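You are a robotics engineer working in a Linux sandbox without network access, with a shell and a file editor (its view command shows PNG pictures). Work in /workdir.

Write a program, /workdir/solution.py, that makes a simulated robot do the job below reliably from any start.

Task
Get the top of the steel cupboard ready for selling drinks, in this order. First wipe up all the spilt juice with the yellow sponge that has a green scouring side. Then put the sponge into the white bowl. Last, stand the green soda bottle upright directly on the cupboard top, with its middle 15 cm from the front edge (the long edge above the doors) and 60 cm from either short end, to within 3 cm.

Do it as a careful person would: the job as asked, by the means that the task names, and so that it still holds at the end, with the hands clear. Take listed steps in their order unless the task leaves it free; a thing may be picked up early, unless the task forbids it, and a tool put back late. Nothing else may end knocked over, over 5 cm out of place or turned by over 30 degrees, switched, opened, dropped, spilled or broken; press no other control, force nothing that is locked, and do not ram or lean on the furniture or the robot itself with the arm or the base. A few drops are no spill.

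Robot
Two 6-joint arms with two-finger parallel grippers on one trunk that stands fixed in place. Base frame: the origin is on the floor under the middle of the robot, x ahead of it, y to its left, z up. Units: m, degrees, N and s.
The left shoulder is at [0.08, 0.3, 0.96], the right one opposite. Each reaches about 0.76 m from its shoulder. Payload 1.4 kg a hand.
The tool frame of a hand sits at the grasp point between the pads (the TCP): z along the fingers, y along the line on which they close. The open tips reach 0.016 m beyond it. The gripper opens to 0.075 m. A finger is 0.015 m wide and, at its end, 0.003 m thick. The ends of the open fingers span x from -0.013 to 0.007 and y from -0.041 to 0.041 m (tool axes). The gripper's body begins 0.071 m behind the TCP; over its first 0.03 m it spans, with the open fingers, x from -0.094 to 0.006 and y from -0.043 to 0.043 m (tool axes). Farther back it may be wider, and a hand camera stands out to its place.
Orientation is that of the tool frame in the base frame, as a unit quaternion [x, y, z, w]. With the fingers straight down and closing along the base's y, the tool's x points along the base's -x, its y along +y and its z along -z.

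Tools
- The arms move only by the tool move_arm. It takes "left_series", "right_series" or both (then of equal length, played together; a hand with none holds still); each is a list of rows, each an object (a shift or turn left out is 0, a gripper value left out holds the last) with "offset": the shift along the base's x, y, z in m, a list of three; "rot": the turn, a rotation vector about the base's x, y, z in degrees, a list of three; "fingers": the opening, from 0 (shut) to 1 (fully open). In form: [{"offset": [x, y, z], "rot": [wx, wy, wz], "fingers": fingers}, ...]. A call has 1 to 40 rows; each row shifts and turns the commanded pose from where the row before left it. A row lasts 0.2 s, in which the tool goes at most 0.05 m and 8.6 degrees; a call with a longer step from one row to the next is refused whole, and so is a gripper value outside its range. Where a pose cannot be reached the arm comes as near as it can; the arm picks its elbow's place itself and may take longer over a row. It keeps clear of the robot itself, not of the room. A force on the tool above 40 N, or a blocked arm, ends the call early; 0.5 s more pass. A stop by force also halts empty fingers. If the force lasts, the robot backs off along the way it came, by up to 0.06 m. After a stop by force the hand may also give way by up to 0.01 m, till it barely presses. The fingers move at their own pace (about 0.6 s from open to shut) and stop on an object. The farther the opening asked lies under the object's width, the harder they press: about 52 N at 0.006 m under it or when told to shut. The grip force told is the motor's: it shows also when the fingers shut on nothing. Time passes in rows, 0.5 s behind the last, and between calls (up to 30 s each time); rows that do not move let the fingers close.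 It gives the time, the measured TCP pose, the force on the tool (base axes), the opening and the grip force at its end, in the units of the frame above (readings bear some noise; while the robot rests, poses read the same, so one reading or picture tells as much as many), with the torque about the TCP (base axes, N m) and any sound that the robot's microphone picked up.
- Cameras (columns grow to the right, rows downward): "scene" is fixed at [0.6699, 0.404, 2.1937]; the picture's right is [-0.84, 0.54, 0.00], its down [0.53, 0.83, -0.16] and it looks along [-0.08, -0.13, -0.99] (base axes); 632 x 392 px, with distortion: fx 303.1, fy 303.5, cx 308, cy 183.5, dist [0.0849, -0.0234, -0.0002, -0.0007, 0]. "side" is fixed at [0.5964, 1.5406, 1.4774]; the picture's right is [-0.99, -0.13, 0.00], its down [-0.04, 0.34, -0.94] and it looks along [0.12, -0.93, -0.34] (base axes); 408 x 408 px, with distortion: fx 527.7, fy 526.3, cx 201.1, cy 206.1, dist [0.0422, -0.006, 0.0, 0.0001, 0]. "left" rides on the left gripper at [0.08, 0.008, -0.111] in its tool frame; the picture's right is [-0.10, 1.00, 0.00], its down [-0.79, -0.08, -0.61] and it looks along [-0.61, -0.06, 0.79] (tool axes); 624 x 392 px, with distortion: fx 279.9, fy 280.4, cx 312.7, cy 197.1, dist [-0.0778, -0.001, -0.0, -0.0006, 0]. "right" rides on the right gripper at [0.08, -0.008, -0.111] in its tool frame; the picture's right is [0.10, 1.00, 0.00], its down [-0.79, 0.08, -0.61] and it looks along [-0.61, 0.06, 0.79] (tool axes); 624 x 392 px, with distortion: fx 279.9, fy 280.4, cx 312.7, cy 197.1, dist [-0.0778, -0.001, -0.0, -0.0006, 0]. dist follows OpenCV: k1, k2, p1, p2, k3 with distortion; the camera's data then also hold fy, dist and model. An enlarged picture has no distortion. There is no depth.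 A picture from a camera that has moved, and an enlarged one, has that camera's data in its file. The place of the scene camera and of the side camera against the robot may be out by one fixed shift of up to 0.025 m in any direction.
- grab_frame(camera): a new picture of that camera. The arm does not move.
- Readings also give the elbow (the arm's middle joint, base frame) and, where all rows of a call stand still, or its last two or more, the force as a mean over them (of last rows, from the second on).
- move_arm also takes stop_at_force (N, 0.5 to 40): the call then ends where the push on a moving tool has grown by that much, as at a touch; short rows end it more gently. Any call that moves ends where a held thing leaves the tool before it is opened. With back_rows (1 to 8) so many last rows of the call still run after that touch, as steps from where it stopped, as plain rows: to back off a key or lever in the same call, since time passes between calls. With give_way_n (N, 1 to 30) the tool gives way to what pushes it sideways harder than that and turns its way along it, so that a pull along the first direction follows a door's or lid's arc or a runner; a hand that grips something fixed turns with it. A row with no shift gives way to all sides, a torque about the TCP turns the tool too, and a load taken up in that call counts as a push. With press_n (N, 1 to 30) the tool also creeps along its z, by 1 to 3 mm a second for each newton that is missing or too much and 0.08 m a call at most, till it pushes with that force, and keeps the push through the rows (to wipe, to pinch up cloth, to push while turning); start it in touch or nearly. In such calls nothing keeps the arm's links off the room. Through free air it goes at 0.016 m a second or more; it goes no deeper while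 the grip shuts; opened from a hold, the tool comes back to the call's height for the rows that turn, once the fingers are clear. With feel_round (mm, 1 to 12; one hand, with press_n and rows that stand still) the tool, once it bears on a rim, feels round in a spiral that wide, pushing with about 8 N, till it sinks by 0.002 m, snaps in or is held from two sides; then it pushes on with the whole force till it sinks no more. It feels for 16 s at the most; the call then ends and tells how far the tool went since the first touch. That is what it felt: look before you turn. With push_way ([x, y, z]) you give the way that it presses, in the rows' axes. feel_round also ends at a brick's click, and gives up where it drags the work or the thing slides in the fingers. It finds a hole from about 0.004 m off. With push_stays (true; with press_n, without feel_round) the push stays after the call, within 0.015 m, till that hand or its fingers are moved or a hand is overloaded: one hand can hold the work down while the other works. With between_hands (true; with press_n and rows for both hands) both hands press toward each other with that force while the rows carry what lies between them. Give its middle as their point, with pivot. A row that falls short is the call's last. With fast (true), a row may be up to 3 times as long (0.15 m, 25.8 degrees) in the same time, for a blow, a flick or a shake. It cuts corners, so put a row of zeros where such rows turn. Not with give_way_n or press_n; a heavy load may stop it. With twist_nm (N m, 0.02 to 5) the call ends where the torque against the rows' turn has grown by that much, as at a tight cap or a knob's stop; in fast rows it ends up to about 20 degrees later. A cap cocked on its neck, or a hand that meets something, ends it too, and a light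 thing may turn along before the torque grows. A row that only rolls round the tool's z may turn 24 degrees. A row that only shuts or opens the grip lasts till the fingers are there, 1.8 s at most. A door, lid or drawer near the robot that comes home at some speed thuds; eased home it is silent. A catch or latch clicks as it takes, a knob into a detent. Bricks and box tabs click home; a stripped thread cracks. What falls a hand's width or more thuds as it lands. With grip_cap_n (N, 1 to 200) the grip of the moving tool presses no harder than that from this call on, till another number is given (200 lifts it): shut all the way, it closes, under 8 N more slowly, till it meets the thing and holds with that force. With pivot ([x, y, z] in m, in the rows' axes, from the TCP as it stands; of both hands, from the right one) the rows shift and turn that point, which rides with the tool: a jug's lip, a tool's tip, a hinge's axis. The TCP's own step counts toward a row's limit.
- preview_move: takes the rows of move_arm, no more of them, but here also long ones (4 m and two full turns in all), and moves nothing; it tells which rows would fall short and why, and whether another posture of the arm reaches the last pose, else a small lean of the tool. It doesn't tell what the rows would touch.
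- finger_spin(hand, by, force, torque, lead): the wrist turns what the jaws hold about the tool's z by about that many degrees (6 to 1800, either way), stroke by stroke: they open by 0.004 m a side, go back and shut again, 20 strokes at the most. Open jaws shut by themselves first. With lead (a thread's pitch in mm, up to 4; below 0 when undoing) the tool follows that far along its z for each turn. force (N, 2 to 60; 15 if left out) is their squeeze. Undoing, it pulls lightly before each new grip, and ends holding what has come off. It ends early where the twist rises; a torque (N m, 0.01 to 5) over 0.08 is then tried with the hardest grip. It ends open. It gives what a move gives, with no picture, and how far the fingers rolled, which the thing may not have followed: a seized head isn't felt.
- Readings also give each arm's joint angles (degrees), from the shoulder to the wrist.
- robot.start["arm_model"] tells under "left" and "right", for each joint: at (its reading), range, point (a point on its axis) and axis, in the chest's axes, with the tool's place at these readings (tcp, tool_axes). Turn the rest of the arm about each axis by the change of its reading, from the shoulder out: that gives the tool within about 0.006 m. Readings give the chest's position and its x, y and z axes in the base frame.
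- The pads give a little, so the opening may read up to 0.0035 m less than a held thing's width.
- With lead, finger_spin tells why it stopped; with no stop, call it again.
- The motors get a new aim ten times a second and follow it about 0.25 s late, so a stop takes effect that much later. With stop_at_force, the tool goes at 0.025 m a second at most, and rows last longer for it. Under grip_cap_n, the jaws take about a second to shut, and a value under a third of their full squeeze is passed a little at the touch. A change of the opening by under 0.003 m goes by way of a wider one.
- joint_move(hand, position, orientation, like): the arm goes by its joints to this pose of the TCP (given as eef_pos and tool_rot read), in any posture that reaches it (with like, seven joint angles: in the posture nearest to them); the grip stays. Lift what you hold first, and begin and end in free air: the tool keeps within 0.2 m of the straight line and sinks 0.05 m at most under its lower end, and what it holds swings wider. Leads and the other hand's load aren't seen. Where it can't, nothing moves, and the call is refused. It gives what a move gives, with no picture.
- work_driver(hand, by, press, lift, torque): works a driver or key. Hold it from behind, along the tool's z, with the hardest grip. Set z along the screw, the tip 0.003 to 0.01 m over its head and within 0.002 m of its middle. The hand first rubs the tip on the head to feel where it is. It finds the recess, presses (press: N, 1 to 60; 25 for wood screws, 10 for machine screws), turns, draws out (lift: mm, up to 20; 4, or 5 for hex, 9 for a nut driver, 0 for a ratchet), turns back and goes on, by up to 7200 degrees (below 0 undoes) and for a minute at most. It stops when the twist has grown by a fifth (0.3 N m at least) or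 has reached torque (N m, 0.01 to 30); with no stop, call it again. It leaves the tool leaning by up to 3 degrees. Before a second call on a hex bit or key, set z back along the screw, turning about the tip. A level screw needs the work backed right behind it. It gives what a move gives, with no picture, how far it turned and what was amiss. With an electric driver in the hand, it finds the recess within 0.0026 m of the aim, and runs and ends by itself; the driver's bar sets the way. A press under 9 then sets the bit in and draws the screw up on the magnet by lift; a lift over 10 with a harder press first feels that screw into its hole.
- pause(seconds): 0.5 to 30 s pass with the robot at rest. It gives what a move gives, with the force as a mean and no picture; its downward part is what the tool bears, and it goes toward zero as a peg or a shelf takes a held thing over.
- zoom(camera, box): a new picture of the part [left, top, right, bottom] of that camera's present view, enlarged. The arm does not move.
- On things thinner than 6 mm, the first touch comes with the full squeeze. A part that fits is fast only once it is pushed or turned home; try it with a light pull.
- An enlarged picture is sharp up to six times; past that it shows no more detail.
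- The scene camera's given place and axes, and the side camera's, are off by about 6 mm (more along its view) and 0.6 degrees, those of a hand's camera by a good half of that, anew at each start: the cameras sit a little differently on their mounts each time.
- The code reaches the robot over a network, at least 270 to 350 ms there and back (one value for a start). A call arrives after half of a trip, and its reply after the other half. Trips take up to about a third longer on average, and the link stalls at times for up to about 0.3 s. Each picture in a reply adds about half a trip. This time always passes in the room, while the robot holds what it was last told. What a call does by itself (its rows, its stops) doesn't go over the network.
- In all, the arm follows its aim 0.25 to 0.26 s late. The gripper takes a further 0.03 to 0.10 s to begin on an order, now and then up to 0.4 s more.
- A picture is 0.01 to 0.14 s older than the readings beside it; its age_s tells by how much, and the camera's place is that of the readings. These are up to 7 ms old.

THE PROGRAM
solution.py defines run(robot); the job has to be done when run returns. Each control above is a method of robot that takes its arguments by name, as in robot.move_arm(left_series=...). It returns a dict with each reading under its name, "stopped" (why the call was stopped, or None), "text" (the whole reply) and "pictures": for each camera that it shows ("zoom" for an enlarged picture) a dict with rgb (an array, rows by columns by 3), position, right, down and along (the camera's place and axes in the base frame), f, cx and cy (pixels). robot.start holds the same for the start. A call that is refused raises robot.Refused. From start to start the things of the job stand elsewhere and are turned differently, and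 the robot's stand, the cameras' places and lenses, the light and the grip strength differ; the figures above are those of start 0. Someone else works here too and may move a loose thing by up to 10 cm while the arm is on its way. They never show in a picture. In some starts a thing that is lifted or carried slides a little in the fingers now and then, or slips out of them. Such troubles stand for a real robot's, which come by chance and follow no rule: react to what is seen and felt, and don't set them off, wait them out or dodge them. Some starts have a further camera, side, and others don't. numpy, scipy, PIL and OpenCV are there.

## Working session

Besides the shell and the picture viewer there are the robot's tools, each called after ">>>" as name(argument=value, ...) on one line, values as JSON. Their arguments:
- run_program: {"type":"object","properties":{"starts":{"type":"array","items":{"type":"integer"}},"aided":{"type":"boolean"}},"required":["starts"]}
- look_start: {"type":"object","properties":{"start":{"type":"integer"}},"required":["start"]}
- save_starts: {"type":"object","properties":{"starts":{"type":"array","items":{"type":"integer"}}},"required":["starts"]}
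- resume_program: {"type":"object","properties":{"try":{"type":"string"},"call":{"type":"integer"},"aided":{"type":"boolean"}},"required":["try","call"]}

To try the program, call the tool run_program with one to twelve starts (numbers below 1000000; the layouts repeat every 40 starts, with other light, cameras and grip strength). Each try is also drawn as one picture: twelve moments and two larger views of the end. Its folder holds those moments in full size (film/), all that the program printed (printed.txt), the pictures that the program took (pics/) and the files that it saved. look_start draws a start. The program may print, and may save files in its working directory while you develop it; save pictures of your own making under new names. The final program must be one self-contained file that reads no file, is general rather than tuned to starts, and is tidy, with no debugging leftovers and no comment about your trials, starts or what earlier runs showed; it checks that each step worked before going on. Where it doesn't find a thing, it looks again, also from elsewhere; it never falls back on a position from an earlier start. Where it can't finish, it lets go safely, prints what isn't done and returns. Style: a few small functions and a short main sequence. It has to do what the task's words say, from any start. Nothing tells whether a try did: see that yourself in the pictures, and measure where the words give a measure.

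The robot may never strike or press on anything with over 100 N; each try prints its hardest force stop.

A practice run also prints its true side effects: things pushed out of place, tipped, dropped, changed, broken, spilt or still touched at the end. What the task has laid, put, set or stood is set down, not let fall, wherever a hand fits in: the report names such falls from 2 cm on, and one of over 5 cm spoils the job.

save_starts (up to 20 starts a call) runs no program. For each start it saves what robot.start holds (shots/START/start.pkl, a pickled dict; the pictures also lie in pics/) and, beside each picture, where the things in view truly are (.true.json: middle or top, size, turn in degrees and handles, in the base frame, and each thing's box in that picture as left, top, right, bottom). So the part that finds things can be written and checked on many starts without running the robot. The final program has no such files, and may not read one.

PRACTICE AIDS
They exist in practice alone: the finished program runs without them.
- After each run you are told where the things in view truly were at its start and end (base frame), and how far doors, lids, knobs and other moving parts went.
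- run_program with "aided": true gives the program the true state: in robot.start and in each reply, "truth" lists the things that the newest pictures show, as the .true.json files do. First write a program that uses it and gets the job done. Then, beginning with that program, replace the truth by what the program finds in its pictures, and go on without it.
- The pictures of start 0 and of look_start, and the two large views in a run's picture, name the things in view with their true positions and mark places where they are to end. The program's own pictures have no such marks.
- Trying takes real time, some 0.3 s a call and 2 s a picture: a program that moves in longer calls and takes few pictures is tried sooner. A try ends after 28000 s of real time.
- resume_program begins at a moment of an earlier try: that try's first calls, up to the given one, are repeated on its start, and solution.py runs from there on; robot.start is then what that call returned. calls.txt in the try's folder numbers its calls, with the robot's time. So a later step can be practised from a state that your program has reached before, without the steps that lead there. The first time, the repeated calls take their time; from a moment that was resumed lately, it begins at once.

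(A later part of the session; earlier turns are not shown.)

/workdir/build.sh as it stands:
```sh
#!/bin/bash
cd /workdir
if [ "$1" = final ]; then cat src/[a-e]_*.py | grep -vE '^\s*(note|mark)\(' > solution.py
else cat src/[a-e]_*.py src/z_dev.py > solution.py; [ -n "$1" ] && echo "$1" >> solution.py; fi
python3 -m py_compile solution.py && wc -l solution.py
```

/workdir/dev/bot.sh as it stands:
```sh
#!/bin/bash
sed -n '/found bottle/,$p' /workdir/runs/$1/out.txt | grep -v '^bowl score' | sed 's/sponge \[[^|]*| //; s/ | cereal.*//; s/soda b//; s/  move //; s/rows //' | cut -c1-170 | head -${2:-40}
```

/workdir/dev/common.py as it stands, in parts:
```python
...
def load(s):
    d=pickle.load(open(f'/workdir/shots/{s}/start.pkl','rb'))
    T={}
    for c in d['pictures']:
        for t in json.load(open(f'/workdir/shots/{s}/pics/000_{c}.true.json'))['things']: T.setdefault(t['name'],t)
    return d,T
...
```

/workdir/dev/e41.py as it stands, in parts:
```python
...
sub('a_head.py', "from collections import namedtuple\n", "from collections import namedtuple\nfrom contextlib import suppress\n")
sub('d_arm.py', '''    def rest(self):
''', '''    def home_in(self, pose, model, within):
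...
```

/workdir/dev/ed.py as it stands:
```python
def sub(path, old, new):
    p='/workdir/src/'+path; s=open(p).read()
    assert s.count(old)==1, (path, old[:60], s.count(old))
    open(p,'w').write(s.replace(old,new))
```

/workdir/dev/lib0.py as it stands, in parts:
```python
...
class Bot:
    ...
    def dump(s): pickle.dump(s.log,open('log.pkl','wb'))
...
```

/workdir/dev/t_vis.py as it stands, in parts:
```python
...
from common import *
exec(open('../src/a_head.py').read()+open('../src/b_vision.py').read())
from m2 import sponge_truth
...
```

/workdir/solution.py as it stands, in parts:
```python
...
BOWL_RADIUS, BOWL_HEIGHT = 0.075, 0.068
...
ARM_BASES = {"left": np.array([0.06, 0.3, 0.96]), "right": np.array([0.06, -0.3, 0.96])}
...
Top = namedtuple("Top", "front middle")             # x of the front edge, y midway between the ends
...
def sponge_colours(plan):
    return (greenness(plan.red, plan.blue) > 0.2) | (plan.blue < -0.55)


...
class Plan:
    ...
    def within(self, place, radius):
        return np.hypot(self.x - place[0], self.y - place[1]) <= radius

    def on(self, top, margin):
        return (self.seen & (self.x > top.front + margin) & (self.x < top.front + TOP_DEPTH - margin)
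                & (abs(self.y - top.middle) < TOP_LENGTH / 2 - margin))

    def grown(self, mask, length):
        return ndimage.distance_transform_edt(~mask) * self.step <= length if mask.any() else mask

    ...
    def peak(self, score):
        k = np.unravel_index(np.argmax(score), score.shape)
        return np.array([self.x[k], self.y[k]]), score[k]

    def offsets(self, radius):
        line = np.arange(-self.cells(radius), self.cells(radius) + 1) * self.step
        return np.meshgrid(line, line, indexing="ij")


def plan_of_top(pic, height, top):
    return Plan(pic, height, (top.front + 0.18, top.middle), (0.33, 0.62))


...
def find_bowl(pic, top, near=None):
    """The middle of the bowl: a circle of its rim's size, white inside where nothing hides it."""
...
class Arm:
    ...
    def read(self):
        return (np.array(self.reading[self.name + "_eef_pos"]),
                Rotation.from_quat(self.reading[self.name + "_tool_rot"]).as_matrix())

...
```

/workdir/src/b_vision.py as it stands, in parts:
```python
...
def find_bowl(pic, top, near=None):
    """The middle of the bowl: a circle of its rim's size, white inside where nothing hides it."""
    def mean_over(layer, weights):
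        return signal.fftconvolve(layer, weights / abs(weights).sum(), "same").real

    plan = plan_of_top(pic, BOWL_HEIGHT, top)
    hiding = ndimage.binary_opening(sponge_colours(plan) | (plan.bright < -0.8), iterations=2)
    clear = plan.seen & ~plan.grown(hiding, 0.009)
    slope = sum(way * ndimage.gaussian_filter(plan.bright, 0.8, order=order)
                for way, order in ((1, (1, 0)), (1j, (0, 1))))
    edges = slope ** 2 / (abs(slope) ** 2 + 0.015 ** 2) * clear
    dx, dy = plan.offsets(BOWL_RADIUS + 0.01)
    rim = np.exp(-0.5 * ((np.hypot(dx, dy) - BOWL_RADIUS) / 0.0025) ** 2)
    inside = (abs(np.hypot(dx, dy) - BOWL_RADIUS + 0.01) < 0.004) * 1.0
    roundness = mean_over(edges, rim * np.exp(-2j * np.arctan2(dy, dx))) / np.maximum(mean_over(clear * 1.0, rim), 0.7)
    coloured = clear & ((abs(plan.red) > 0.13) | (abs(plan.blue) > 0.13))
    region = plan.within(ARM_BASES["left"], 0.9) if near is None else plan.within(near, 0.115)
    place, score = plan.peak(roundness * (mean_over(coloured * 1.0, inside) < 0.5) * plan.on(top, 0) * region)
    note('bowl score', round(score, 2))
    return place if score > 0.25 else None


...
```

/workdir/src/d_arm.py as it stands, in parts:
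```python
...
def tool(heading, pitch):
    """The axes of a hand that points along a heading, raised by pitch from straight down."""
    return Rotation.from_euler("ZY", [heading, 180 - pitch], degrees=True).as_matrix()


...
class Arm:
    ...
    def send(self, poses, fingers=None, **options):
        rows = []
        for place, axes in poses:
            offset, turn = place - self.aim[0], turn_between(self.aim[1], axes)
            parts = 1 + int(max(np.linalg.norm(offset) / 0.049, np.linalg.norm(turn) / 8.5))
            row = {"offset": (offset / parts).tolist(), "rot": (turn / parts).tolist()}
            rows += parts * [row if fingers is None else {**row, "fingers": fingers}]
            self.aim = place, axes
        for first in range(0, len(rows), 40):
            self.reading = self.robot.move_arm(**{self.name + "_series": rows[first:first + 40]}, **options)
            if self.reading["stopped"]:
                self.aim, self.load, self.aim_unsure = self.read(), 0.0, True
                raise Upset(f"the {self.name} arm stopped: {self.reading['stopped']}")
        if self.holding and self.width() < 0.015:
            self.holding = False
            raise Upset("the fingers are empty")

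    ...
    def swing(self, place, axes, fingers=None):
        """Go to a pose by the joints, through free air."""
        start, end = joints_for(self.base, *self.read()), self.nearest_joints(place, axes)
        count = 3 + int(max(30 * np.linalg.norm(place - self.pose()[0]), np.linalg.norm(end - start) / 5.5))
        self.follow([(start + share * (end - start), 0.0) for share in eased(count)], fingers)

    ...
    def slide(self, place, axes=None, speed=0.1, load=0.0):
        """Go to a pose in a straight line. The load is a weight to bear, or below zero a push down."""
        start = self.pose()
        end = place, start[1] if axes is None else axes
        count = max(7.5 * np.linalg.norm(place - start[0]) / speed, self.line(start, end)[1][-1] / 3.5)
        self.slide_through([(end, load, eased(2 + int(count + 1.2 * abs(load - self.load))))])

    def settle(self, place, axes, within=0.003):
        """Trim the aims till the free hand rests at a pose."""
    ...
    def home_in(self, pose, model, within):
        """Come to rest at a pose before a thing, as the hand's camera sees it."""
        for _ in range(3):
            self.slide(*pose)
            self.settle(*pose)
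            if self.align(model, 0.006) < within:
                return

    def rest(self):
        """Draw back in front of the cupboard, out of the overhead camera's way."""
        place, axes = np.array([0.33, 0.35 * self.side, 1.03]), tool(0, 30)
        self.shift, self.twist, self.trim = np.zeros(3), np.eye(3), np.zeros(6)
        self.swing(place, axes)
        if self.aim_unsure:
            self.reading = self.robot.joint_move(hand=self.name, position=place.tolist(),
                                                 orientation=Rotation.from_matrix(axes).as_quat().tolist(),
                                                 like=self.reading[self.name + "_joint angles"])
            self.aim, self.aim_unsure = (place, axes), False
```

View /workdir/dev/b1.png

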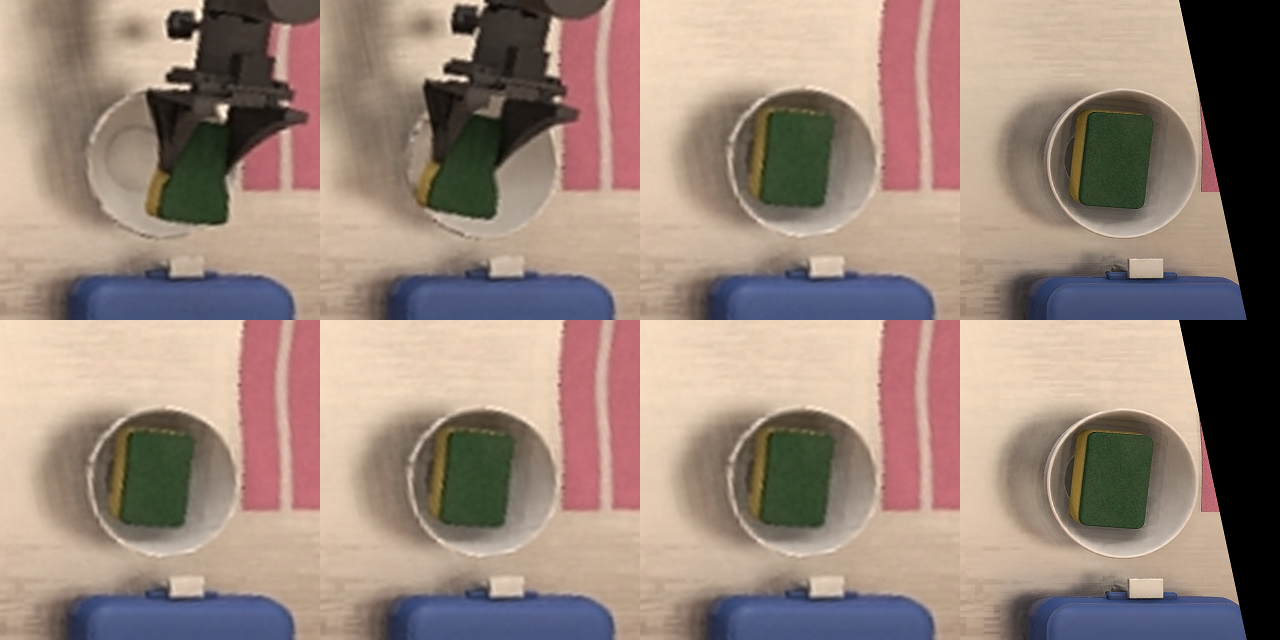

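```bash
cd /workdir/dev; cat > b2.py <<'EOF'
"""collect overhead pictures with the true bowl place"""
import pickle,glob,re,numpy as np
src=open('/workdir/solution.py').read(); S={}; exec(src,S); globals().update(S); S['note']=lambda *a:None
out=[]
for d in sorted(glob.glob('/workdir/runs/03[689]_*')+glob.glob('/workdir/runs/04[01]_*')):
    L=pickle.load(open(d+'/log.pkl','rb')); m=re.search(r'front=np.float64\((.*?)\), middle=np.float64\((.*?)\)',open(d+'/out.txt').read())
    top=Top(float(m[1]),float(m[2])); first=None; seenk=set()
    for e in L:
        if e[0]=='pic' and e[4]=='scene' and 'scene' in e[1]['pictures']:
            T={t['name']:t for t in e[1].get('truth',[])}
            if 'cereal bowl' not in T: continue
            b=np.array(T['cereal bowl']['centre'][:2]); pic=e[1]['pictures']['scene']
            if first is None: first=find_bowl(pic,top)-b
            hand=np.array(e[3]['left_eef_pos']); sp=T.get('sponge',{}).get('centre',[0,0,0])
            kind='over' if np.hypot(*(hand[:2]-b))<0.07 else 'near' if np.hypot(*(hand[:2]-b))<0.2 else 'full' if np.hypot(*(sp[:2]-b))<0.04 else 'free'
            if kind in seenk and kind!='over': continue
            seenk.add(kind); out.append((d[14:],kind,pic,tuple(top),b+first,first))
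pickle.dump(out,open('bowls.pkl','wb')); print(len(out)); print(np.abs([o[5] for o in out]).max(0))
EOF
python3 b2.py; cat > b3.py <<'EOF'
import pickle,sys,numpy as np
from multiprocessing import Pool
src=open('/workdir/solution.py').read(); S={}; exec(src,S); globals().update(S); S['note']=lambda *a:None
D=pickle.load(open('bowls.pkl','rb'))
def mean_over(layer, weights): return signal.fftconvolve(layer, weights / abs(weights).sum(), "same").real
def grad(b,s): return sum(way * ndimage.gaussian_filter(b, s, order=order) for way, order in ((1, (1, 0)), (1j, (0, 1))))
V={'old':lambda b:(grad(b,.8),.015),'t30':lambda b:(grad(b,.8),.03),
   'hp2_8':lambda b:(grad(b,.8)-grad(b,2),.008),'hp2_15':lambda b:(grad(b,.8)-grad(b,2),.015),'hp3_10':lambda b:(grad(b,.8)-grad(b,3),.01),'hp3_20':lambda b:(grad(b,.8)-grad(b,3),.02),'hp15_6':lambda b:(grad(b,.7)-grad(b,1.5),.006)}
def one(o):
    name,kind,pic,top,b,_=o; top=Top(*top)
    plan = plan_of_top(pic, BOWL_HEIGHT, top)
    hiding = ndimage.binary_opening(sponge_colours(plan) | (plan.bright < -0.8), iterations=2)
    clear = plan.seen & ~plan.grown(hiding, 0.009)
    dx, dy = plan.offsets(BOWL_RADIUS + 0.01)
    rim = np.exp(-0.5 * ((np.hypot(dx, dy) - BOWL_RADIUS) / 0.0025) ** 2)
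    inside = (abs(np.hypot(dx, dy) - BOWL_RADIUS + 0.01) < 0.004) * 1.0
    coloured = clear & ((abs(plan.red) > 0.13) | (abs(plan.blue) > 0.13))
    region = plan.within(ARM_BASES["left"], 0.9) if kind in('free','full') else plan.within(b, 0.115)
    ok=(mean_over(coloured * 1.0, inside) < 0.5) * plan.on(top, 0) * region
    den=np.maximum(mean_over(clear * 1.0, rim), 0.7); R={}
    for k,f in V.items():
        slope,t=f(plan.bright)
        edges = slope ** 2 / (abs(slope) ** 2 + t ** 2) * clear
        sc=mean_over(edges, rim * np.exp(-2j * np.arctan2(dy, dx))) / den*ok
        p,s=plan.peak(sc*plan.within(b,0.013)); R[k]=(s,(sc*~plan.within(b,0.013)).max(),np.linalg.norm(p-b))
    return name,kind,R
if __name__=='__main__':
    res=Pool(8).map(one,D)
    for k in V:
        for kind in('free','full','near','over'):
            a=np.array([r[2][k] for r in res if r[1]==kind]); w=[r[0] for r in res if r[1]==kind][np.argmin(a[:,0]/a[:,1])]
            print(f'{k:7s} {kind} n={len(a)} true min {a[:,0].min():.2f} med {np.median(a[:,0]):.2f} | false max {a[:,1].max():.2f} | ratio min {(a[:,0]/a[:,1]).min():.2f} ({w}) p5 {np.percentile(a[:,0]/a[:,1],5):.2f} | err p95 {1000*np.percentile(a[:,2],95):.1f}')
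EOF
nproc; time python3 b3.py
```

```text
199
[0.0241 0.026 ]
2
old     free n=50 true min 0.60 med 0.69 | false max 0.50 | ratio min 1.40 (038_start2) p5 1.43 | err p95 0.0
old     full n=49 true min 0.52 med 0.63 | false max 0.70 | ratio min 0.86 (039_start16) p5 0.94 | err p95 12.8
old     near n=49 true min 0.50 med 0.67 | false max 0.54 | ratio min 1.34 (038_start2) p5 1.35 | err p95 2.5
old     over n=51 true min 0.35 med 0.51 | false max 0.58 | ratio min 0.91 (041_start79) p5 1.10 | err p95 8.4
t30     free n=50 true min 0.45 med 0.54 | false max 0.38 | ratio min 1.45 (038_start3) p5 1.56 | err p95 2.8
t30     full n=49 true min 0.38 med 0.48 | false max 0.51 | ratio min 0.95 (039_start16) p5 0.99 | err p95 12.0
t30     near n=49 true min 0.32 med 0.51 | false max 0.39 | ratio min 1.47 (041_start24) p5 1.49 | err p95 2.5
t30     over n=51 true min 0.26 med 0.40 | false max 0.43 | ratio min 1.07 (036_start21) p5 1.14 | err p95 7.3
hp2_8   free n=50 true min 0.34 med 0.55 | false max 0.60 | ratio min 1.24 (039_start13) p5 1.34 | err p95 2.8
hp2_8   full n=49 true min 0.32 med 0.58 | false max 0.57 | ratio min 1.26 (041_start22) p5 1.28 | err p95 6.6
hp2_8   near n=49 true min 0.31 med 0.52 | false max 0.58 | ratio min 1.22 (041_start77) p5 1.32 | err p95 4.5
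hp2_8   over n=51 true min 0.20 med 0.41 | false max 0.44 | ratio min 0.92 (036_start31) p5 1.08 | err p95 9.6
hp2_15  free n=50 true min 0.19 med 0.41 | false max 0.45 | ratio min 1.14 (040_start66) p5 1.37 | err p95 2.8
hp2_15  full n=49 true min 0.18 med 0.44 | false max 0.44 | ratio min 1.24 (040_start66) p5 1.36 | err p95 6.4
hp2_15  near n=49 true min 0.16 med 0.37 | false max 0.43 | ratio min 1.38 (039_start13) p5 1.53 | err p95 2.8
hp2_15  over n=51 true min 0.12 med 0.31 | false max 0.31 | ratio min 0.96 (040_start68) p5 1.13 | err p95 8.1
hp3_10  free n=50 true min 0.44 med 0.61 | false max 0.67 | ratio min 1.16 (039_start13) p5 1.23 | err p95 2.8
hp3_10  full n=49 true min 0.39 med 0.63 | false max 0.63 | ratio min 1.11 (040_start66) p5 1.18 | err p95 8.3
hp3_10  near n=49 true min 0.38 med 0.57 | false max 0.65 | ratio min 1.13 (041_start77) p5 1.22 | err p95 4.5
hp3_10  over n=51 true min 0.28 med 0.45 | false max 0.48 | ratio min 0.92 (036_start31) p5 1.00 | err p95 11.7
hp3_20  free n=50 true min 0.26 med 0.45 | false max 0.50 | ratio min 1.17 (038_start3) p5 1.34 | err p95 2.8
hp3_20  full n=49 true min 0.23 med 0.49 | false max 0.47 | ratio min 1.22 (040_start66) p5 1.23 | err p95 7.6
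hp3_20  near n=49 true min 0.21 med 0.42 | false max 0.47 | ratio min 1.32 (039_start13) p5 1.47 | err p95 2.8
hp3_20  over n=51 true min 0.17 med 0.34 | false max 0.34 | ratio min 0.88 (036_start31) p5 1.07 | err p95 9.6
hp15_6  free n=50 true min 0.28 med 0.53 | false max 0.56 | ratio min 1.28 (039_start13) p5 1.41 | err p95 2.8
hp15_6  full n=49 true min 0.27 med 0.54 | false max 0.54 | ratio min 1.30 (041_start22) p5 1.37 | err p95 6.1
hp15_6  near n=49 true min 0.25 med 0.48 | false max 0.54 | ratio min 1.30 (039_start13) p5 1.39 | err p95 4.3
hp15_6  over n=51 true min 0.16 med 0.38 | false max 0.41 | ratio min 0.98 (040_start68) p5 1.08 | err p95 8.9
real	0m28.087s
user	0m47.792s
sys	0m7.187s
```

```bash
cd /workdir/dev; python3 - <<'EOF'
s=open('b3.py').read()
s=s.replace("(sc*~plan.within(b,0.013)).max(),np.linalg.norm(p-b))","(sc*~plan.within(b,0.025)).max(),np.linalg.norm(plan.peak(sc)[0]-b))")
s=s.replace("V={'old'","V={'h5_2_12':lambda b:(grad(b,.8)-.8*grad(b,2),.012),'h6_15':lambda b:(grad(b,.6)-.8*grad(b,2),.015),'h6_25':lambda b:(grad(b,.6)-.7*grad(b,2.5),.025),'old'")
s=s.replace("""{1000*np.percentile(a[:,2],95):.1f}'""","""{1000*np.percentile(a[:,2],95):.1f} max {1000*a[:,2].max():.0f}'""")
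s=s.replace("'hp3_10':lambda b:(grad(b,.8)-grad(b,3),.01),'hp3_20':lambda b:(grad(b,.8)-grad(b,3),.02),","").replace("'hp2_15':lambda b:(grad(b,.8)-grad(b,2),.015),","")
s=s.replace("Pool(8)","Pool(2)")
open('b3.py','w').write(s)
EOF
python3 b3.py
```

```text
h5_2_12 free n=50 true min 0.41 med 0.55 | false max 0.32 | ratio min 1.69 (038_start3) p5 1.76 | err p95 2.0 max 3
h5_2_12 full n=49 true min 0.32 med 0.52 | false max 0.37 | ratio min 1.59 (040_start66) p5 1.73 | err p95 4.6 max 6
h5_2_12 near n=49 true min 0.31 med 0.51 | false max 0.27 | ratio min 2.31 (036_start30) p5 2.44 | err p95 2.5 max 4
h5_2_12 over n=51 true min 0.25 med 0.40 | false max 0.24 | ratio min 1.52 (039_start8) p5 1.65 | err p95 6.0 max 9
h6_15   free n=50 true min 0.34 med 0.50 | false max 0.29 | ratio min 1.54 (040_start66) p5 1.71 | err p95 2.5 max 3
h6_15   full n=49 true min 0.27 med 0.49 | false max 0.31 | ratio min 1.45 (040_start66) p5 1.67 | err p95 4.1 max 6
h6_15   near n=49 true min 0.25 med 0.46 | false max 0.23 | ratio min 2.23 (041_start30) p5 2.43 | err p95 2.5 max 4
h6_15   over n=51 true min 0.21 med 0.37 | false max 0.21 | ratio min 1.53 (041_start30) p5 1.56 | err p95 6.0 max 9
h6_25   free n=50 true min 0.30 med 0.44 | false max 0.27 | ratio min 1.39 (040_start66) p5 1.55 | err p95 2.0 max 3
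h6_25   full n=49 true min 0.24 med 0.42 | false max 0.27 | ratio min 1.36 (040_start66) p5 1.53 | err p95 3.2 max 6
h6_25   near n=49 true min 0.20 med 0.41 | false max 0.20 | ratio min 2.15 (041_start30) p5 2.39 | err p95 2.0 max 3
h6_25   over n=51 true min 0.17 med 0.33 | false max 0.18 | ratio min 1.42 (038_start21) p5 1.44 | err p95 6.0 max 8
old     free n=50 true min 0.60 med 0.69 | false max 0.48 | ratio min 1.49 (039_start14) p5 1.63 | err p95 0.0 max 0
old     full n=49 true min 0.52 med 0.63 | false max 0.70 | ratio min 0.86 (039_start16) p5 0.94 | err p95 25.3 max 46
old     near n=49 true min 0.50 med 0.67 | false max 0.48 | ratio min 1.41 (039_start14) p5 1.55 | err p95 2.5 max 4
old     over n=51 true min 0.35 med 0.51 | false max 0.50 | ratio min 0.91 (041_start79) p5 1.27 | err p95 8.7 max 46
t30     free n=50 true min 0.45 med 0.54 | false max 0.35 | ratio min 1.45 (038_start3) p5 1.76 | err p95 2.8 max 3
t30     full n=49 true min 0.38 med 0.48 | false max 0.50 | ratio min 0.96 (039_start16) p5 1.05 | err p95 14.4 max 23
t30     near n=49 true min 0.32 med 0.51 | false max 0.34 | ratio min 1.65 (039_start16) p5 1.81 | err p95 2.5 max 4
t30     over n=51 true min 0.26 med 0.40 | false max 0.34 | ratio min 1.17 (041_start79) p5 1.54 | err p95 7.3 max 10
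hp2_8   free n=50 true min 0.34 med 0.55 | false max 0.33 | ratio min 1.40 (038_start3) p5 1.61 | err p95 2.8 max 4
hp2_8   full n=49 true min 0.32 med 0.58 | false max 0.31 | ratio min 1.47 (040_start66) p5 2.02 | err p95 6.6 max 8
hp2_8   near n=49 true min 0.31 med 0.52 | false max 0.26 | ratio min 2.01 (038_start3) p5 2.22 | err p95 4.5 max 4
hp2_8   over n=51 true min 0.20 med 0.41 | false max 0.29 | ratio min 1.26 (040_start66) p5 1.58 | err p95 10.9 max 16
hp15_6  free n=50 true min 0.28 med 0.53 | false max 0.30 | ratio min 1.42 (038_start3) p5 1.62 | err p95 2.8 max 4
hp15_6  full n=49 true min 0.27 med 0.54 | false max 0.28 | ratio min 1.51 (040_start66) p5 2.09 | err p95 6.1 max 7
hp15_6  near n=49 true min 0.25 med 0.48 | false max 0.22 | ratio min 2.07 (038_start3) p5 2.25 | err p95 4.3 max 4
hp15_6  over n=51 true min 0.16 med 0.38 | false max 0.25 | ratio min 1.30 (040_start66) p5 1.63 | err p95 8.9 max 14
```

```bash
cd /workdir/dev; python3 - <<'EOF'
from ed import sub
sub('b_vision.py','''    slope = sum(way * ndimage.gaussian_filter(plan.bright, 0.8, order=order)
                for way, order in ((1, (1, 0)), (1j, (0, 1))))
    edges = slope ** 2 / (abs(slope) ** 2 + 0.015 ** 2) * clear
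''','''    sharp = slope(0.8) - 0.8 * slope(2)
    edges = sharp ** 2 / (abs(sharp) ** 2 + 0.012 ** 2) * clear
''')
sub('b_vision.py','''    """The middle of the bowl: a circle of its rim's size, white inside where nothing hides it."""
''','''    """The middle of the bowl: a circle of its rim's size, sharper than a shadow, white inside where it shows."""
    def slope(blur):
        return sum(way * ndimage.gaussian_filter(plan.bright, blur, order=order)
                   for way, order in ((1, (1, 0)), (1j, (0, 1))))

''')
EOF
cat > pz.py <<'EOF'
import glob,re,sys,numpy as np
rows={'steep':[],'flat':[]}
for d in sorted(sum([glob.glob('/workdir/runs/'+a+'_*') for a in sys.argv[1:]],[])):
    flat=False; n=0
    for l in open(d+'/out.txt'):
        if l.startswith('MARK laid'): flat=True
        if l.startswith(('MARK lifted','Trying')): flat=False
        if l.startswith('  move'):
            at=[float(v) for v in re.search(r'at \[(.*?)\]',l)[1].split()]; dq=[float(v) for v in re.search(r'dq \[(.*?)\]',l)[1].split()]
        if l.startswith('  aligned'): tw=[float(v) for v in re.findall(r'\[(.*?)\]',l)[1].split()]
        if l.startswith('pinched') or 'held thing left' in l and l.startswith('!!'):
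            w=float(l.split()[1]) if l.startswith('p') else 0.02
            rows['flat' if flat else 'steep'].append((1000*at[2]-900,1000*w,tw[0],tw[1],d[14:].replace('_start',':')))
for k,r in rows.items():
    r.sort(); print(k,' '.join(f'{z:.0f}>{w:.0f}'+(f'({n})' if w<39.5 or w>50.5 else '') for z,w,_,_,n in r))
    a=np.array([x[:4] for x in r]); print(np.corrcoef(a.T)[1].round(2))
EOF
python3 pz.py 039 040 041; sed -n '/MARK stroke t 86/,/pinched/p' ../runs/041_start60/out.txt | cut -c1-150 | grep -v '^bowl'
```

```text
steep 18>46 19>48 20>48 22>46 22>46 22>46 22>44 22>50 22>48 23>44 23>46 23>44 23>44 23>48 23>49 23>45 23>45 23>41 23>46 24>46 24>40 24>39(041:60) 24>46 24>39(041:60) 24>42 24>46 25>43 25>46 25>42 25>44 25>44 25>42 25>46 26>38(039:13) 26>48 26>38(040:66) 26>43 27>36(039:15) 27>45 27>40
[-0.57  1.   -0.19 -0.4 ]
flat 17>50 17>49 18>41 18>49 18>47 18>42 18>46 18>46 18>49 18>46 18>51(040:75) 18>52(041:79) 18>48 19>49 19>42 19>46 19>52(040:58) 20>43 20>49 21>49 21>44 21>51(041:78) 22>46 22>47 22>43 22>45 22>49 23>40 23>44 24>39(041:24) 24>40 24>46 25>42 29>42 32>22(041:60) 33>34(039:16) 35>20(041:60)
[-0.82  1.   -0.11 -0.36]
MARK stroke t 86.6 call 42 sponge [0.614, 0.117, 0.918] yaw 156 | soda b [0.57, -0.15, 1.02] foot 0.904 | cereal [0.76, 0.17, 0.934]
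  move left rows 6 load 0.0 at [0.579  0.1261 0.9485] err [ 0.1  1.7 -1.7] dq [ 0.1  0.4 -0.6  1.  -0.2  0.2] w 0.0374
  move left rows 15 load 0.0 at [0.4797 0.2841 0.9486] err [-0.8  0.3 -1.4] dq [ 0.1  0.   0.2  0.   0.1 -0.2] w 0.0374
left over 0
found bowl [0.7505 0.163 ]
hold Hold(pitch=84, back=0.024, height=0.021)
  move left rows 6 load -1.0 at [0.481  0.2831 0.9265] err [ 0.3 -0.8  1.7] dq [-0.2 -0.3  0.4 -0.7 -0.1  0.1] w 0.0375
!! {'stopped': None, 't': 99.0, 'left hand out of reach, approached as far as the arm can': "row 1 (row 1: the arm can't take that pose from this post
MARK laid t 99.0 call 50 sponge [0.522, 0.285, 0.916] yaw 179 | soda b [0.57, -0.15, 1.02] foot 0.904 | cereal [0.76, 0.17, 0.934]
  move left rows 6 load 0.0 at [0.4654 0.2847 0.9663] err [0.3 0.2 1.9] dq [ 0.  -1.4  2.9 -4.4 -0.   0.1] w 0.075
fit [-2.4  0.7 -2.  -3.9  0.8 -0.4] n 24 med 0.24
  aligned [-5.9  6.1 -8.6] [1.7 4.5 1.9]
  move left rows 4 load 0.0 at [0.4648 0.2835 0.9626] err [-0.2 -0.8 -2. ] dq [-0.  -0.8  2.7 -3.9  0.1 -0.3] w 0.075
fit [ 0.4  2.1  1.2 -0.3  0.  -0.2] n 24 med 0.37
  aligned [-5.4  9.6 -7.2] [2.  4.5 1.7]
  move left rows 26 load 0.0 at [0.4782 0.2837 0.9169] err [-0.9 -0.3 -4. ] dq [ 0.1  3.4  1.1 -6.6  0.4  0.3] w 0.075
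  move left rows 4 load 0.0 at [0.4826 0.2831 0.9309] err [ 3.  -0.7 10.1] dq [-0.1  1.4  0.1 -4.9 -0.1 -0.1] w 0.075
  move left rows 3 load 0.0 at [0.4832 0.2856 0.9315] err [ 3.5  1.8 10.7] dq [ 0.3  1.5  0.  -5.1  0.  -0. ] w 0.075
  move left rows 3 load 0.0 at [0.4832 0.2832 0.9324] err [ 3.5 -0.6 11.6] dq [-0.1  1.2 -0.  -4.8 -0.1  0. ] w 0.075
MARK before grip t 114.8 call 58 sponge [0.522, 0.285, 0.916] yaw 179 | soda b [0.57, -0.15, 1.02] foot 0.904 | cereal [0.76, 0.17, 0.934]
pinched 0.0219
```

```bash
cd /workdir/dev; grep -c 'out of reach' ../runs/0{39,40,41}_*/out.txt | grep -v ':0'; cat > oor.py <<'EOF'
import pickle,sys,numpy as np
np.set_printoptions(precision=3,suppress=True,linewidth=200)
for d in ('041_start60','039_start16'):
    L=[e for e in pickle.load(open(f'/workdir/runs/{d}/log.pkl','rb')) if e[0]=='move_arm']
    for i,e in enumerate(L):
        if any('reach' in k for k in e[1]):
            for j in range(i-1,i+2):
                r,kw=L[j][1],L[j][2]
                print(d,j,r['t'],r['left_joint angles'],r['left_eef_pos'],r['left_wrist_force'],r['left_width'],len(kw['left_series']),kw['left_series'][0])
            print(e[1]['text'][:600])
EOF
python3 oor.py
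```

```text
../runs/039_start16/out.txt:1
../runs/041_start60/out.txt:1
041_start60 30 97.3 [1.1, 3.6, 0.0, 124.8, -3.8, 88.6, 4.1] [0.4985, 0.284, 0.9457] [0.1, 1.3, 4.7] 0.0375 6 {'offset': [-0.0008298592203609401, -0.00019881901709206673, -0.006717758462874812], 'rot': [0.07344100653742763, 0.7301316682884256, -0.07810446569971817]}
041_start60 31 99.0 [1.1, 3.5, 0.0, 124.7, -4.2, 88.6, 4.1] [0.5001, 0.2839, 0.9484] [-0.2, 0.6, 0.0] 0.075 2 {'offset': [0.0, 0.0, 0.0], 'rot': [0.0, 0.0, 0.0], 'fingers': 1}
041_start60 32 101.2 [0.9, -4.0, 0.0, 124.4, 2.0, 88.3, 4.2] [0.4825, 0.2856, 0.9859] [1.7, -1.0, -2.0] 0.075 6 {'offset': [0.0021527135260368535, 0.0003114107646549624, 0.017723520877658272], 'rot': [-0.12810679617737317, -1.9489563728049188, -0.014891902698258729]}
t: 99.0
left_eef_pos: [0.5001, 0.2839, 0.9484]
left_tool_rot: [-0.018, 0.883, -0.032, 0.468]
left_wrist_force: [-0.2, 0.6, 0.0]
left_mean force: [-0.01, 0.4, 0.92]
left_torque: [-0.02, -0.01, 0.01]
left_width: 0.075
left_grip_force: 0.2
left_joint angles: [1.1, 3.5, 0.0, 124.7, -4.2, 88.6, 4.1]
left_elbow: [0.0954, 0.2948, 1.2248]
left hand out of reach, approached as far as the arm can: row 1 (row 1: the arm can't take that pose from this posture; short by 0.0 m and 3.0 degrees)
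right_eef_pos: [0.3277, -0.3502, 1.03]
right_tool_rot: [0.0, 0.965, -0.001, 0.261]
right_wrist_force: [0.4, 0.5, -0
039_start16 22 76.7 [9.2, 8.4, 0.0, 120.4, 2.0, 90.5, -2.2] [0.4948, 0.233, 0.9235] [-0.6, -0.2, 4.0] 0.0434 6 {'offset': [-0.0012729071042820173, -0.00019723358422765735, -0.007353661922795851], 'rot': [0.02705347057487805, 0.6946693748801137, -0.11332484014378237]}
039_start16 23 78.9 [9.3, 8.3, 0.0, 120.3, 1.6, 90.5, -2.2] [0.497, 0.2322, 0.9268] [-1.1, 1.1, 0.6] 0.0749 2 {'offset': [0.0, 0.0, 0.0], 'rot': [0.0, 0.0, 0.0], 'fingers': 1}
039_start16 24 81.0 [9.4, 0.5, 0.0, 121.4, 6.7, 90.9, -2.2] [0.4773, 0.2353, 0.9611] [0.9, 0.2, -2.3] 0.0749 6 {'offset': [0.0021065818227506417, -0.00047609809248641555, 0.016340158915326253], 'rot': [-0.24353348415226095, -1.7846363079735381, 0.016160591559073963]}
t: 78.9
left_eef_pos: [0.497, 0.2322, 0.9268]
left_tool_rot: [0.089, 0.903, -0.022, 0.42]
left_wrist_force: [-1.1, 1.1, 0.6]
left_mean force: [-2.3, 0.3, -0.32]
left_torque: [-0.03, -0.09, 0.0]
left_width: 0.0749
left_grip_force: 0.1
left_joint angles: [9.3, 8.3, 0.0, 120.3, 1.6, 90.5, -2.2]
left_elbow: [0.1184, 0.2947, 1.2196]
left hand out of reach, approached as far as the arm can: row 1 (row 1: the arm can't take that pose from this posture; short by 0.0 m and 3.0 degrees)
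right_eef_pos: [0.328, -0.35, 1.0301]
right_tool_rot: [0.0, 0.965, -0.002, 0.261]
right_wrist_force: [1.5, 0.2, 0.0]
r
```

```bash
cd /workdir/dev; cat > e45.py <<'EOF'
from ed import sub
sub('d_arm.py', '''            if self.reading["stopped"]:
''', '''            self.aim_unsure |= "out of reach" in self.reading["text"]
            if self.reading["stopped"]:
''')
sub('d_arm.py', '''            self.slide(*pose)
            self.settle(*pose)
''', '''            self.slide(*pose)
            self.confirm_aim()
            self.settle(*pose)
''')
s=open('/workdir/src/d_arm.py').read()
a=s.index('    def rest(self):')
s=s[:a]+'''    def confirm_aim(self):
        """In free air, tell the robot the aim outright if a move was stopped or fell short."""
        if self.aim_unsure:
            with suppress(self.robot.Refused):
                self.reading = self.robot.joint_move(hand=self.name, position=self.aim[0].tolist(),
                                                     orientation=Rotation.from_matrix(self.aim[1]).as_quat().tolist(),
                                                     like=self.reading[self.name + "_joint angles"])
                self.aim_unsure = False

    def rest(self):
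        """Draw back in front of the cupboard, out of the overhead camera's way."""
        self.shift, self.twist, self.trim = np.zeros(3), np.eye(3), np.zeros(6)
        self.swing(np.array([0.33, 0.35 * self.side, 1.03]), tool(0, 30))
        self.confirm_aim()
'''
open('/workdir/src/d_arm.py','w').write(s)
EOF
python3 e45.py; cd ..; ./build.sh; sed -n '/MARK lifted/,/MARK released/p' runs/041_start77/out.txt | sed -n '/hold/,$p' | sed 's/| soda[^|]*//' | cut -c1-150; sed -n '/found bottle/,$p' runs/041_start73/out.txt | sed 's/sponge \[[^|]*| //; s/| cereal.*//' | grep -v '^fit' | cut -c1-150 | head -24
```

```text
1113 solution.py
hold Hold(pitch=84, back=0.024, height=0.021)
  move left rows 6 load -1.0 at [0.4961 0.2823 0.9264] err [ 0.1 -1.4  1.4] dq [-0.2 -0.2 -0.1  0.1  0.1  0.2] w 0.0372
MARK laid t 94.4 call 48 sponge [0.517, 0.288, 0.916] yaw 178 | cereal [0.79, 0.211, 0.934]
  move left rows 6 load 0.0 at [0.4801 0.2862 0.9673] err [-0.   1.6  2.3] dq [ 0.2 -0.1 -0.4  0.6 -0.  -0.1] w 0.075
fit [-0.8  0.3  1.1 -0.8 -0.5 -0.1] n 24 med 0.18
  aligned [-25.5  -5.8  -1.1] [ 0.1 -5.6  0.2]
  move left rows 26 load 0.0 at [0.4934 0.2834 0.9171] err [-0.9 -0.5 -3.8] dq [-0.1  0.4  0.   0.2 -0.2 -0.3] w 0.075
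MARK before grip t 103.0 call 51 sponge [0.517, 0.288, 0.916] yaw 178 | cereal [0.79, 0.211, 0.934]
pinched 0.0503
  move left rows 6 load 0.0 at [0.4952 0.2831 0.9517] err [ 1.2 -0.2  0.7] dq [-0.1  0.  -0.4  0.5 -0.3 -0. ] w 0.0503
MARK lifted t 107.9 call 53 sponge [0.518, 0.289, 0.949] yaw 178 | cereal [0.79, 0.211, 0.934]
  move left rows 9 load 0.0 at [0.4957 0.2839 1.0303] err [0.4 0.7 2.4] dq [ 0.2 -0.2 -0.6  1.   0.3 -0. ] w 0.0503
  move left rows 19 load 0.0 at [0.669  0.2187 1.0266] err [-0.3 -0.5  0.7] dq [ 0.1 -0.1 -0.4  0.8  0.5  0.2] w 0.0503
track -1 0 width 58
bowl score 0.61
bowl [0.7921 0.203 ]
  move left rows 19 load 0.0 at [0.7672 0.206  1.0259] err [-1.3 -0.2 -0. ] dq [ 0.1 -0.  -0.6  1.3  0.4 -0.1] w 0.0503
track -2 -1 width 59
bowl score 0.62
bowl [0.8001 0.199 ]
  move left rows 16 load 0.0 at [0.7568 0.2066 0.9723] err [-1.4 -0.8  6.2] dq [-0.1 -1.3  1.5 -0.5 -0.2  0.1] w 0.0474
MARK in bowl t 125.6 call 59 sponge [0.773, 0.209, 0.962] yaw 172 | cereal [0.79, 0.21, 0.934]
MARK released t 130.5 call 62 sponge [0.769, 0.211, 0.949] yaw 175 | cereal [0.789, 0.211, 0.934]
found bottle [ 0.5835 -0.223 ]
bottle off [ -21. -248.]
  move right rows 18 load 0.0 at [ 0.4613 -0.239   1.0203] err [-1.5  1.8 -4.7] dq [0.4 0.2 0.2 0.4 0.4 0.2] w 0.0748
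  aligned [  3.3 -12.   11.7] [ 1.5  1.  -0.1]
  move right rows 6 load 0.0 at [ 0.5013 -0.2333  1.0184] err [-1.   1.6 -1.6] dq [ 0.3 -0.   0.   0.4  0.4  0.3] w 0.0748
  aligned [  1.7 -12.3  10.8] [2.  1.4 0.1]
  move right rows 9 load 0.0 at [ 0.5416 -0.2299  0.9826] err [-0.3 -0.8 -2.4] dq [-0.1  0.2  0.1  0.2 -0.1  0.1] w 0.0748
  move right rows 9 load 0.0 at [ 0.5908 -0.2228  0.9835] err [-0.5 -1.  -1.5] dq [-0.  -0.   0.   0.4  0.1 -0.1] w 0.0748
MARK before grip t 117.8 call 58 soda b [0.57, -0.2, 1.02] foot 0.904 
MARK gripped t 119.8 call 59 soda b [0.57, -0.203, 1.02] foot 0.904 
  move right rows 12 load 5.1 at [ 0.5914 -0.2206  1.0144] err [-0.   1.2  7.5] dq [ 0.2 -0.6  0.2 -0.8  0.3  0.1] w 0.0562
MARK borne t 124.2 call 61 soda b [0.567, -0.206, 1.022] tilt 3 foot 0.903 
slid 29 likeness 0.81
  move right rows 4 load 5.1 at [ 0.5986 -0.2212  1.0867] err [ 6.5  0.5 51. ] dq [-0.1 -2.3 -1.7 -3.9  0.  -0. ] w 0.0372
MARK borne t 126.9 call 63 soda b [0.57, -0.206, 1.02] foot 0.904 
slid 49 likeness 0.3
Trying again: the bottle has slipped
  move right rows 12 load 0.0 at [ 0.6005 -0.2212  1.0859] err [ 1.5 -0.1 24.3] dq [-0.1 -1.1 -0.2 -3.2 -0.2 -0. ] w 0.0371
  move right rows 9 load 0.0 at [ 0.5179 -0.2303  1.1261] err [-1.6  2.5 -0.6] dq [ 0.4 -0.2  0.2  0.1  0.2 -0.1] w 0.0752
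  move right rows 18 load 0.0 at [ 0.3285 -0.3493  1.0326] err [-1.5  0.7  2.6] dq [-0.  -0.5 -0.2  0.4 -0.2 -0.1] w 0.0752
found bottle [ 0.5855 -0.227 ]
bottle off [ -19. -252.]
  move right rows 18 load 0.0 at [ 0.4636 -0.242   1.0212] err [-1.   1.8 -3.8] dq [ 0.4  0.2  0.3 -0.   0.3  0.2] w 0.0752
  aligned [  5.2 -11.6  11.4] [ 1.4  0.9 -0.1]
```

```bash
cd /workdir/dev; cat > jumps.py <<'EOF'
"""things that moved while no hand was near"""
import pickle,glob,sys,numpy as np
for d in sorted(sum([glob.glob('/workdir/runs/'+a+'_*') for a in sys.argv[1:]],[])):
    try: L=pickle.load(open(d+'/log.pkl','rb'))
    except Exception: continue
    last={}; hands=[]
    for e in L:
        r=e[1]
        if 'left_eef_pos' in r: hands.append((r['left_eef_pos'],r['right_eef_pos']))
        for t in r.get('truth',[]):
            if 'centre' not in t or t['name']=='lid': continue
            c=np.array(t['centre']); n=t['name']
            if n in last and np.linalg.norm(c-last[n][0])>0.012:
                H=np.array(hands[last[n][1]-1:]).reshape(-1,3)
                near=min(np.linalg.norm((H-c)[:,:2],axis=1).min(),np.linalg.norm((H-last[n][0])[:,:2],axis=1).min())
                if near>0.065: print(d[14:],n,last[n][0],'->',c,'t',r.get('t'),'hand %.2f'%near)
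            last[n]=(c,len(hands))
EOF
python3 jumps.py '02*' '03*' '04*' | head -20
```

```text
(no output)
```

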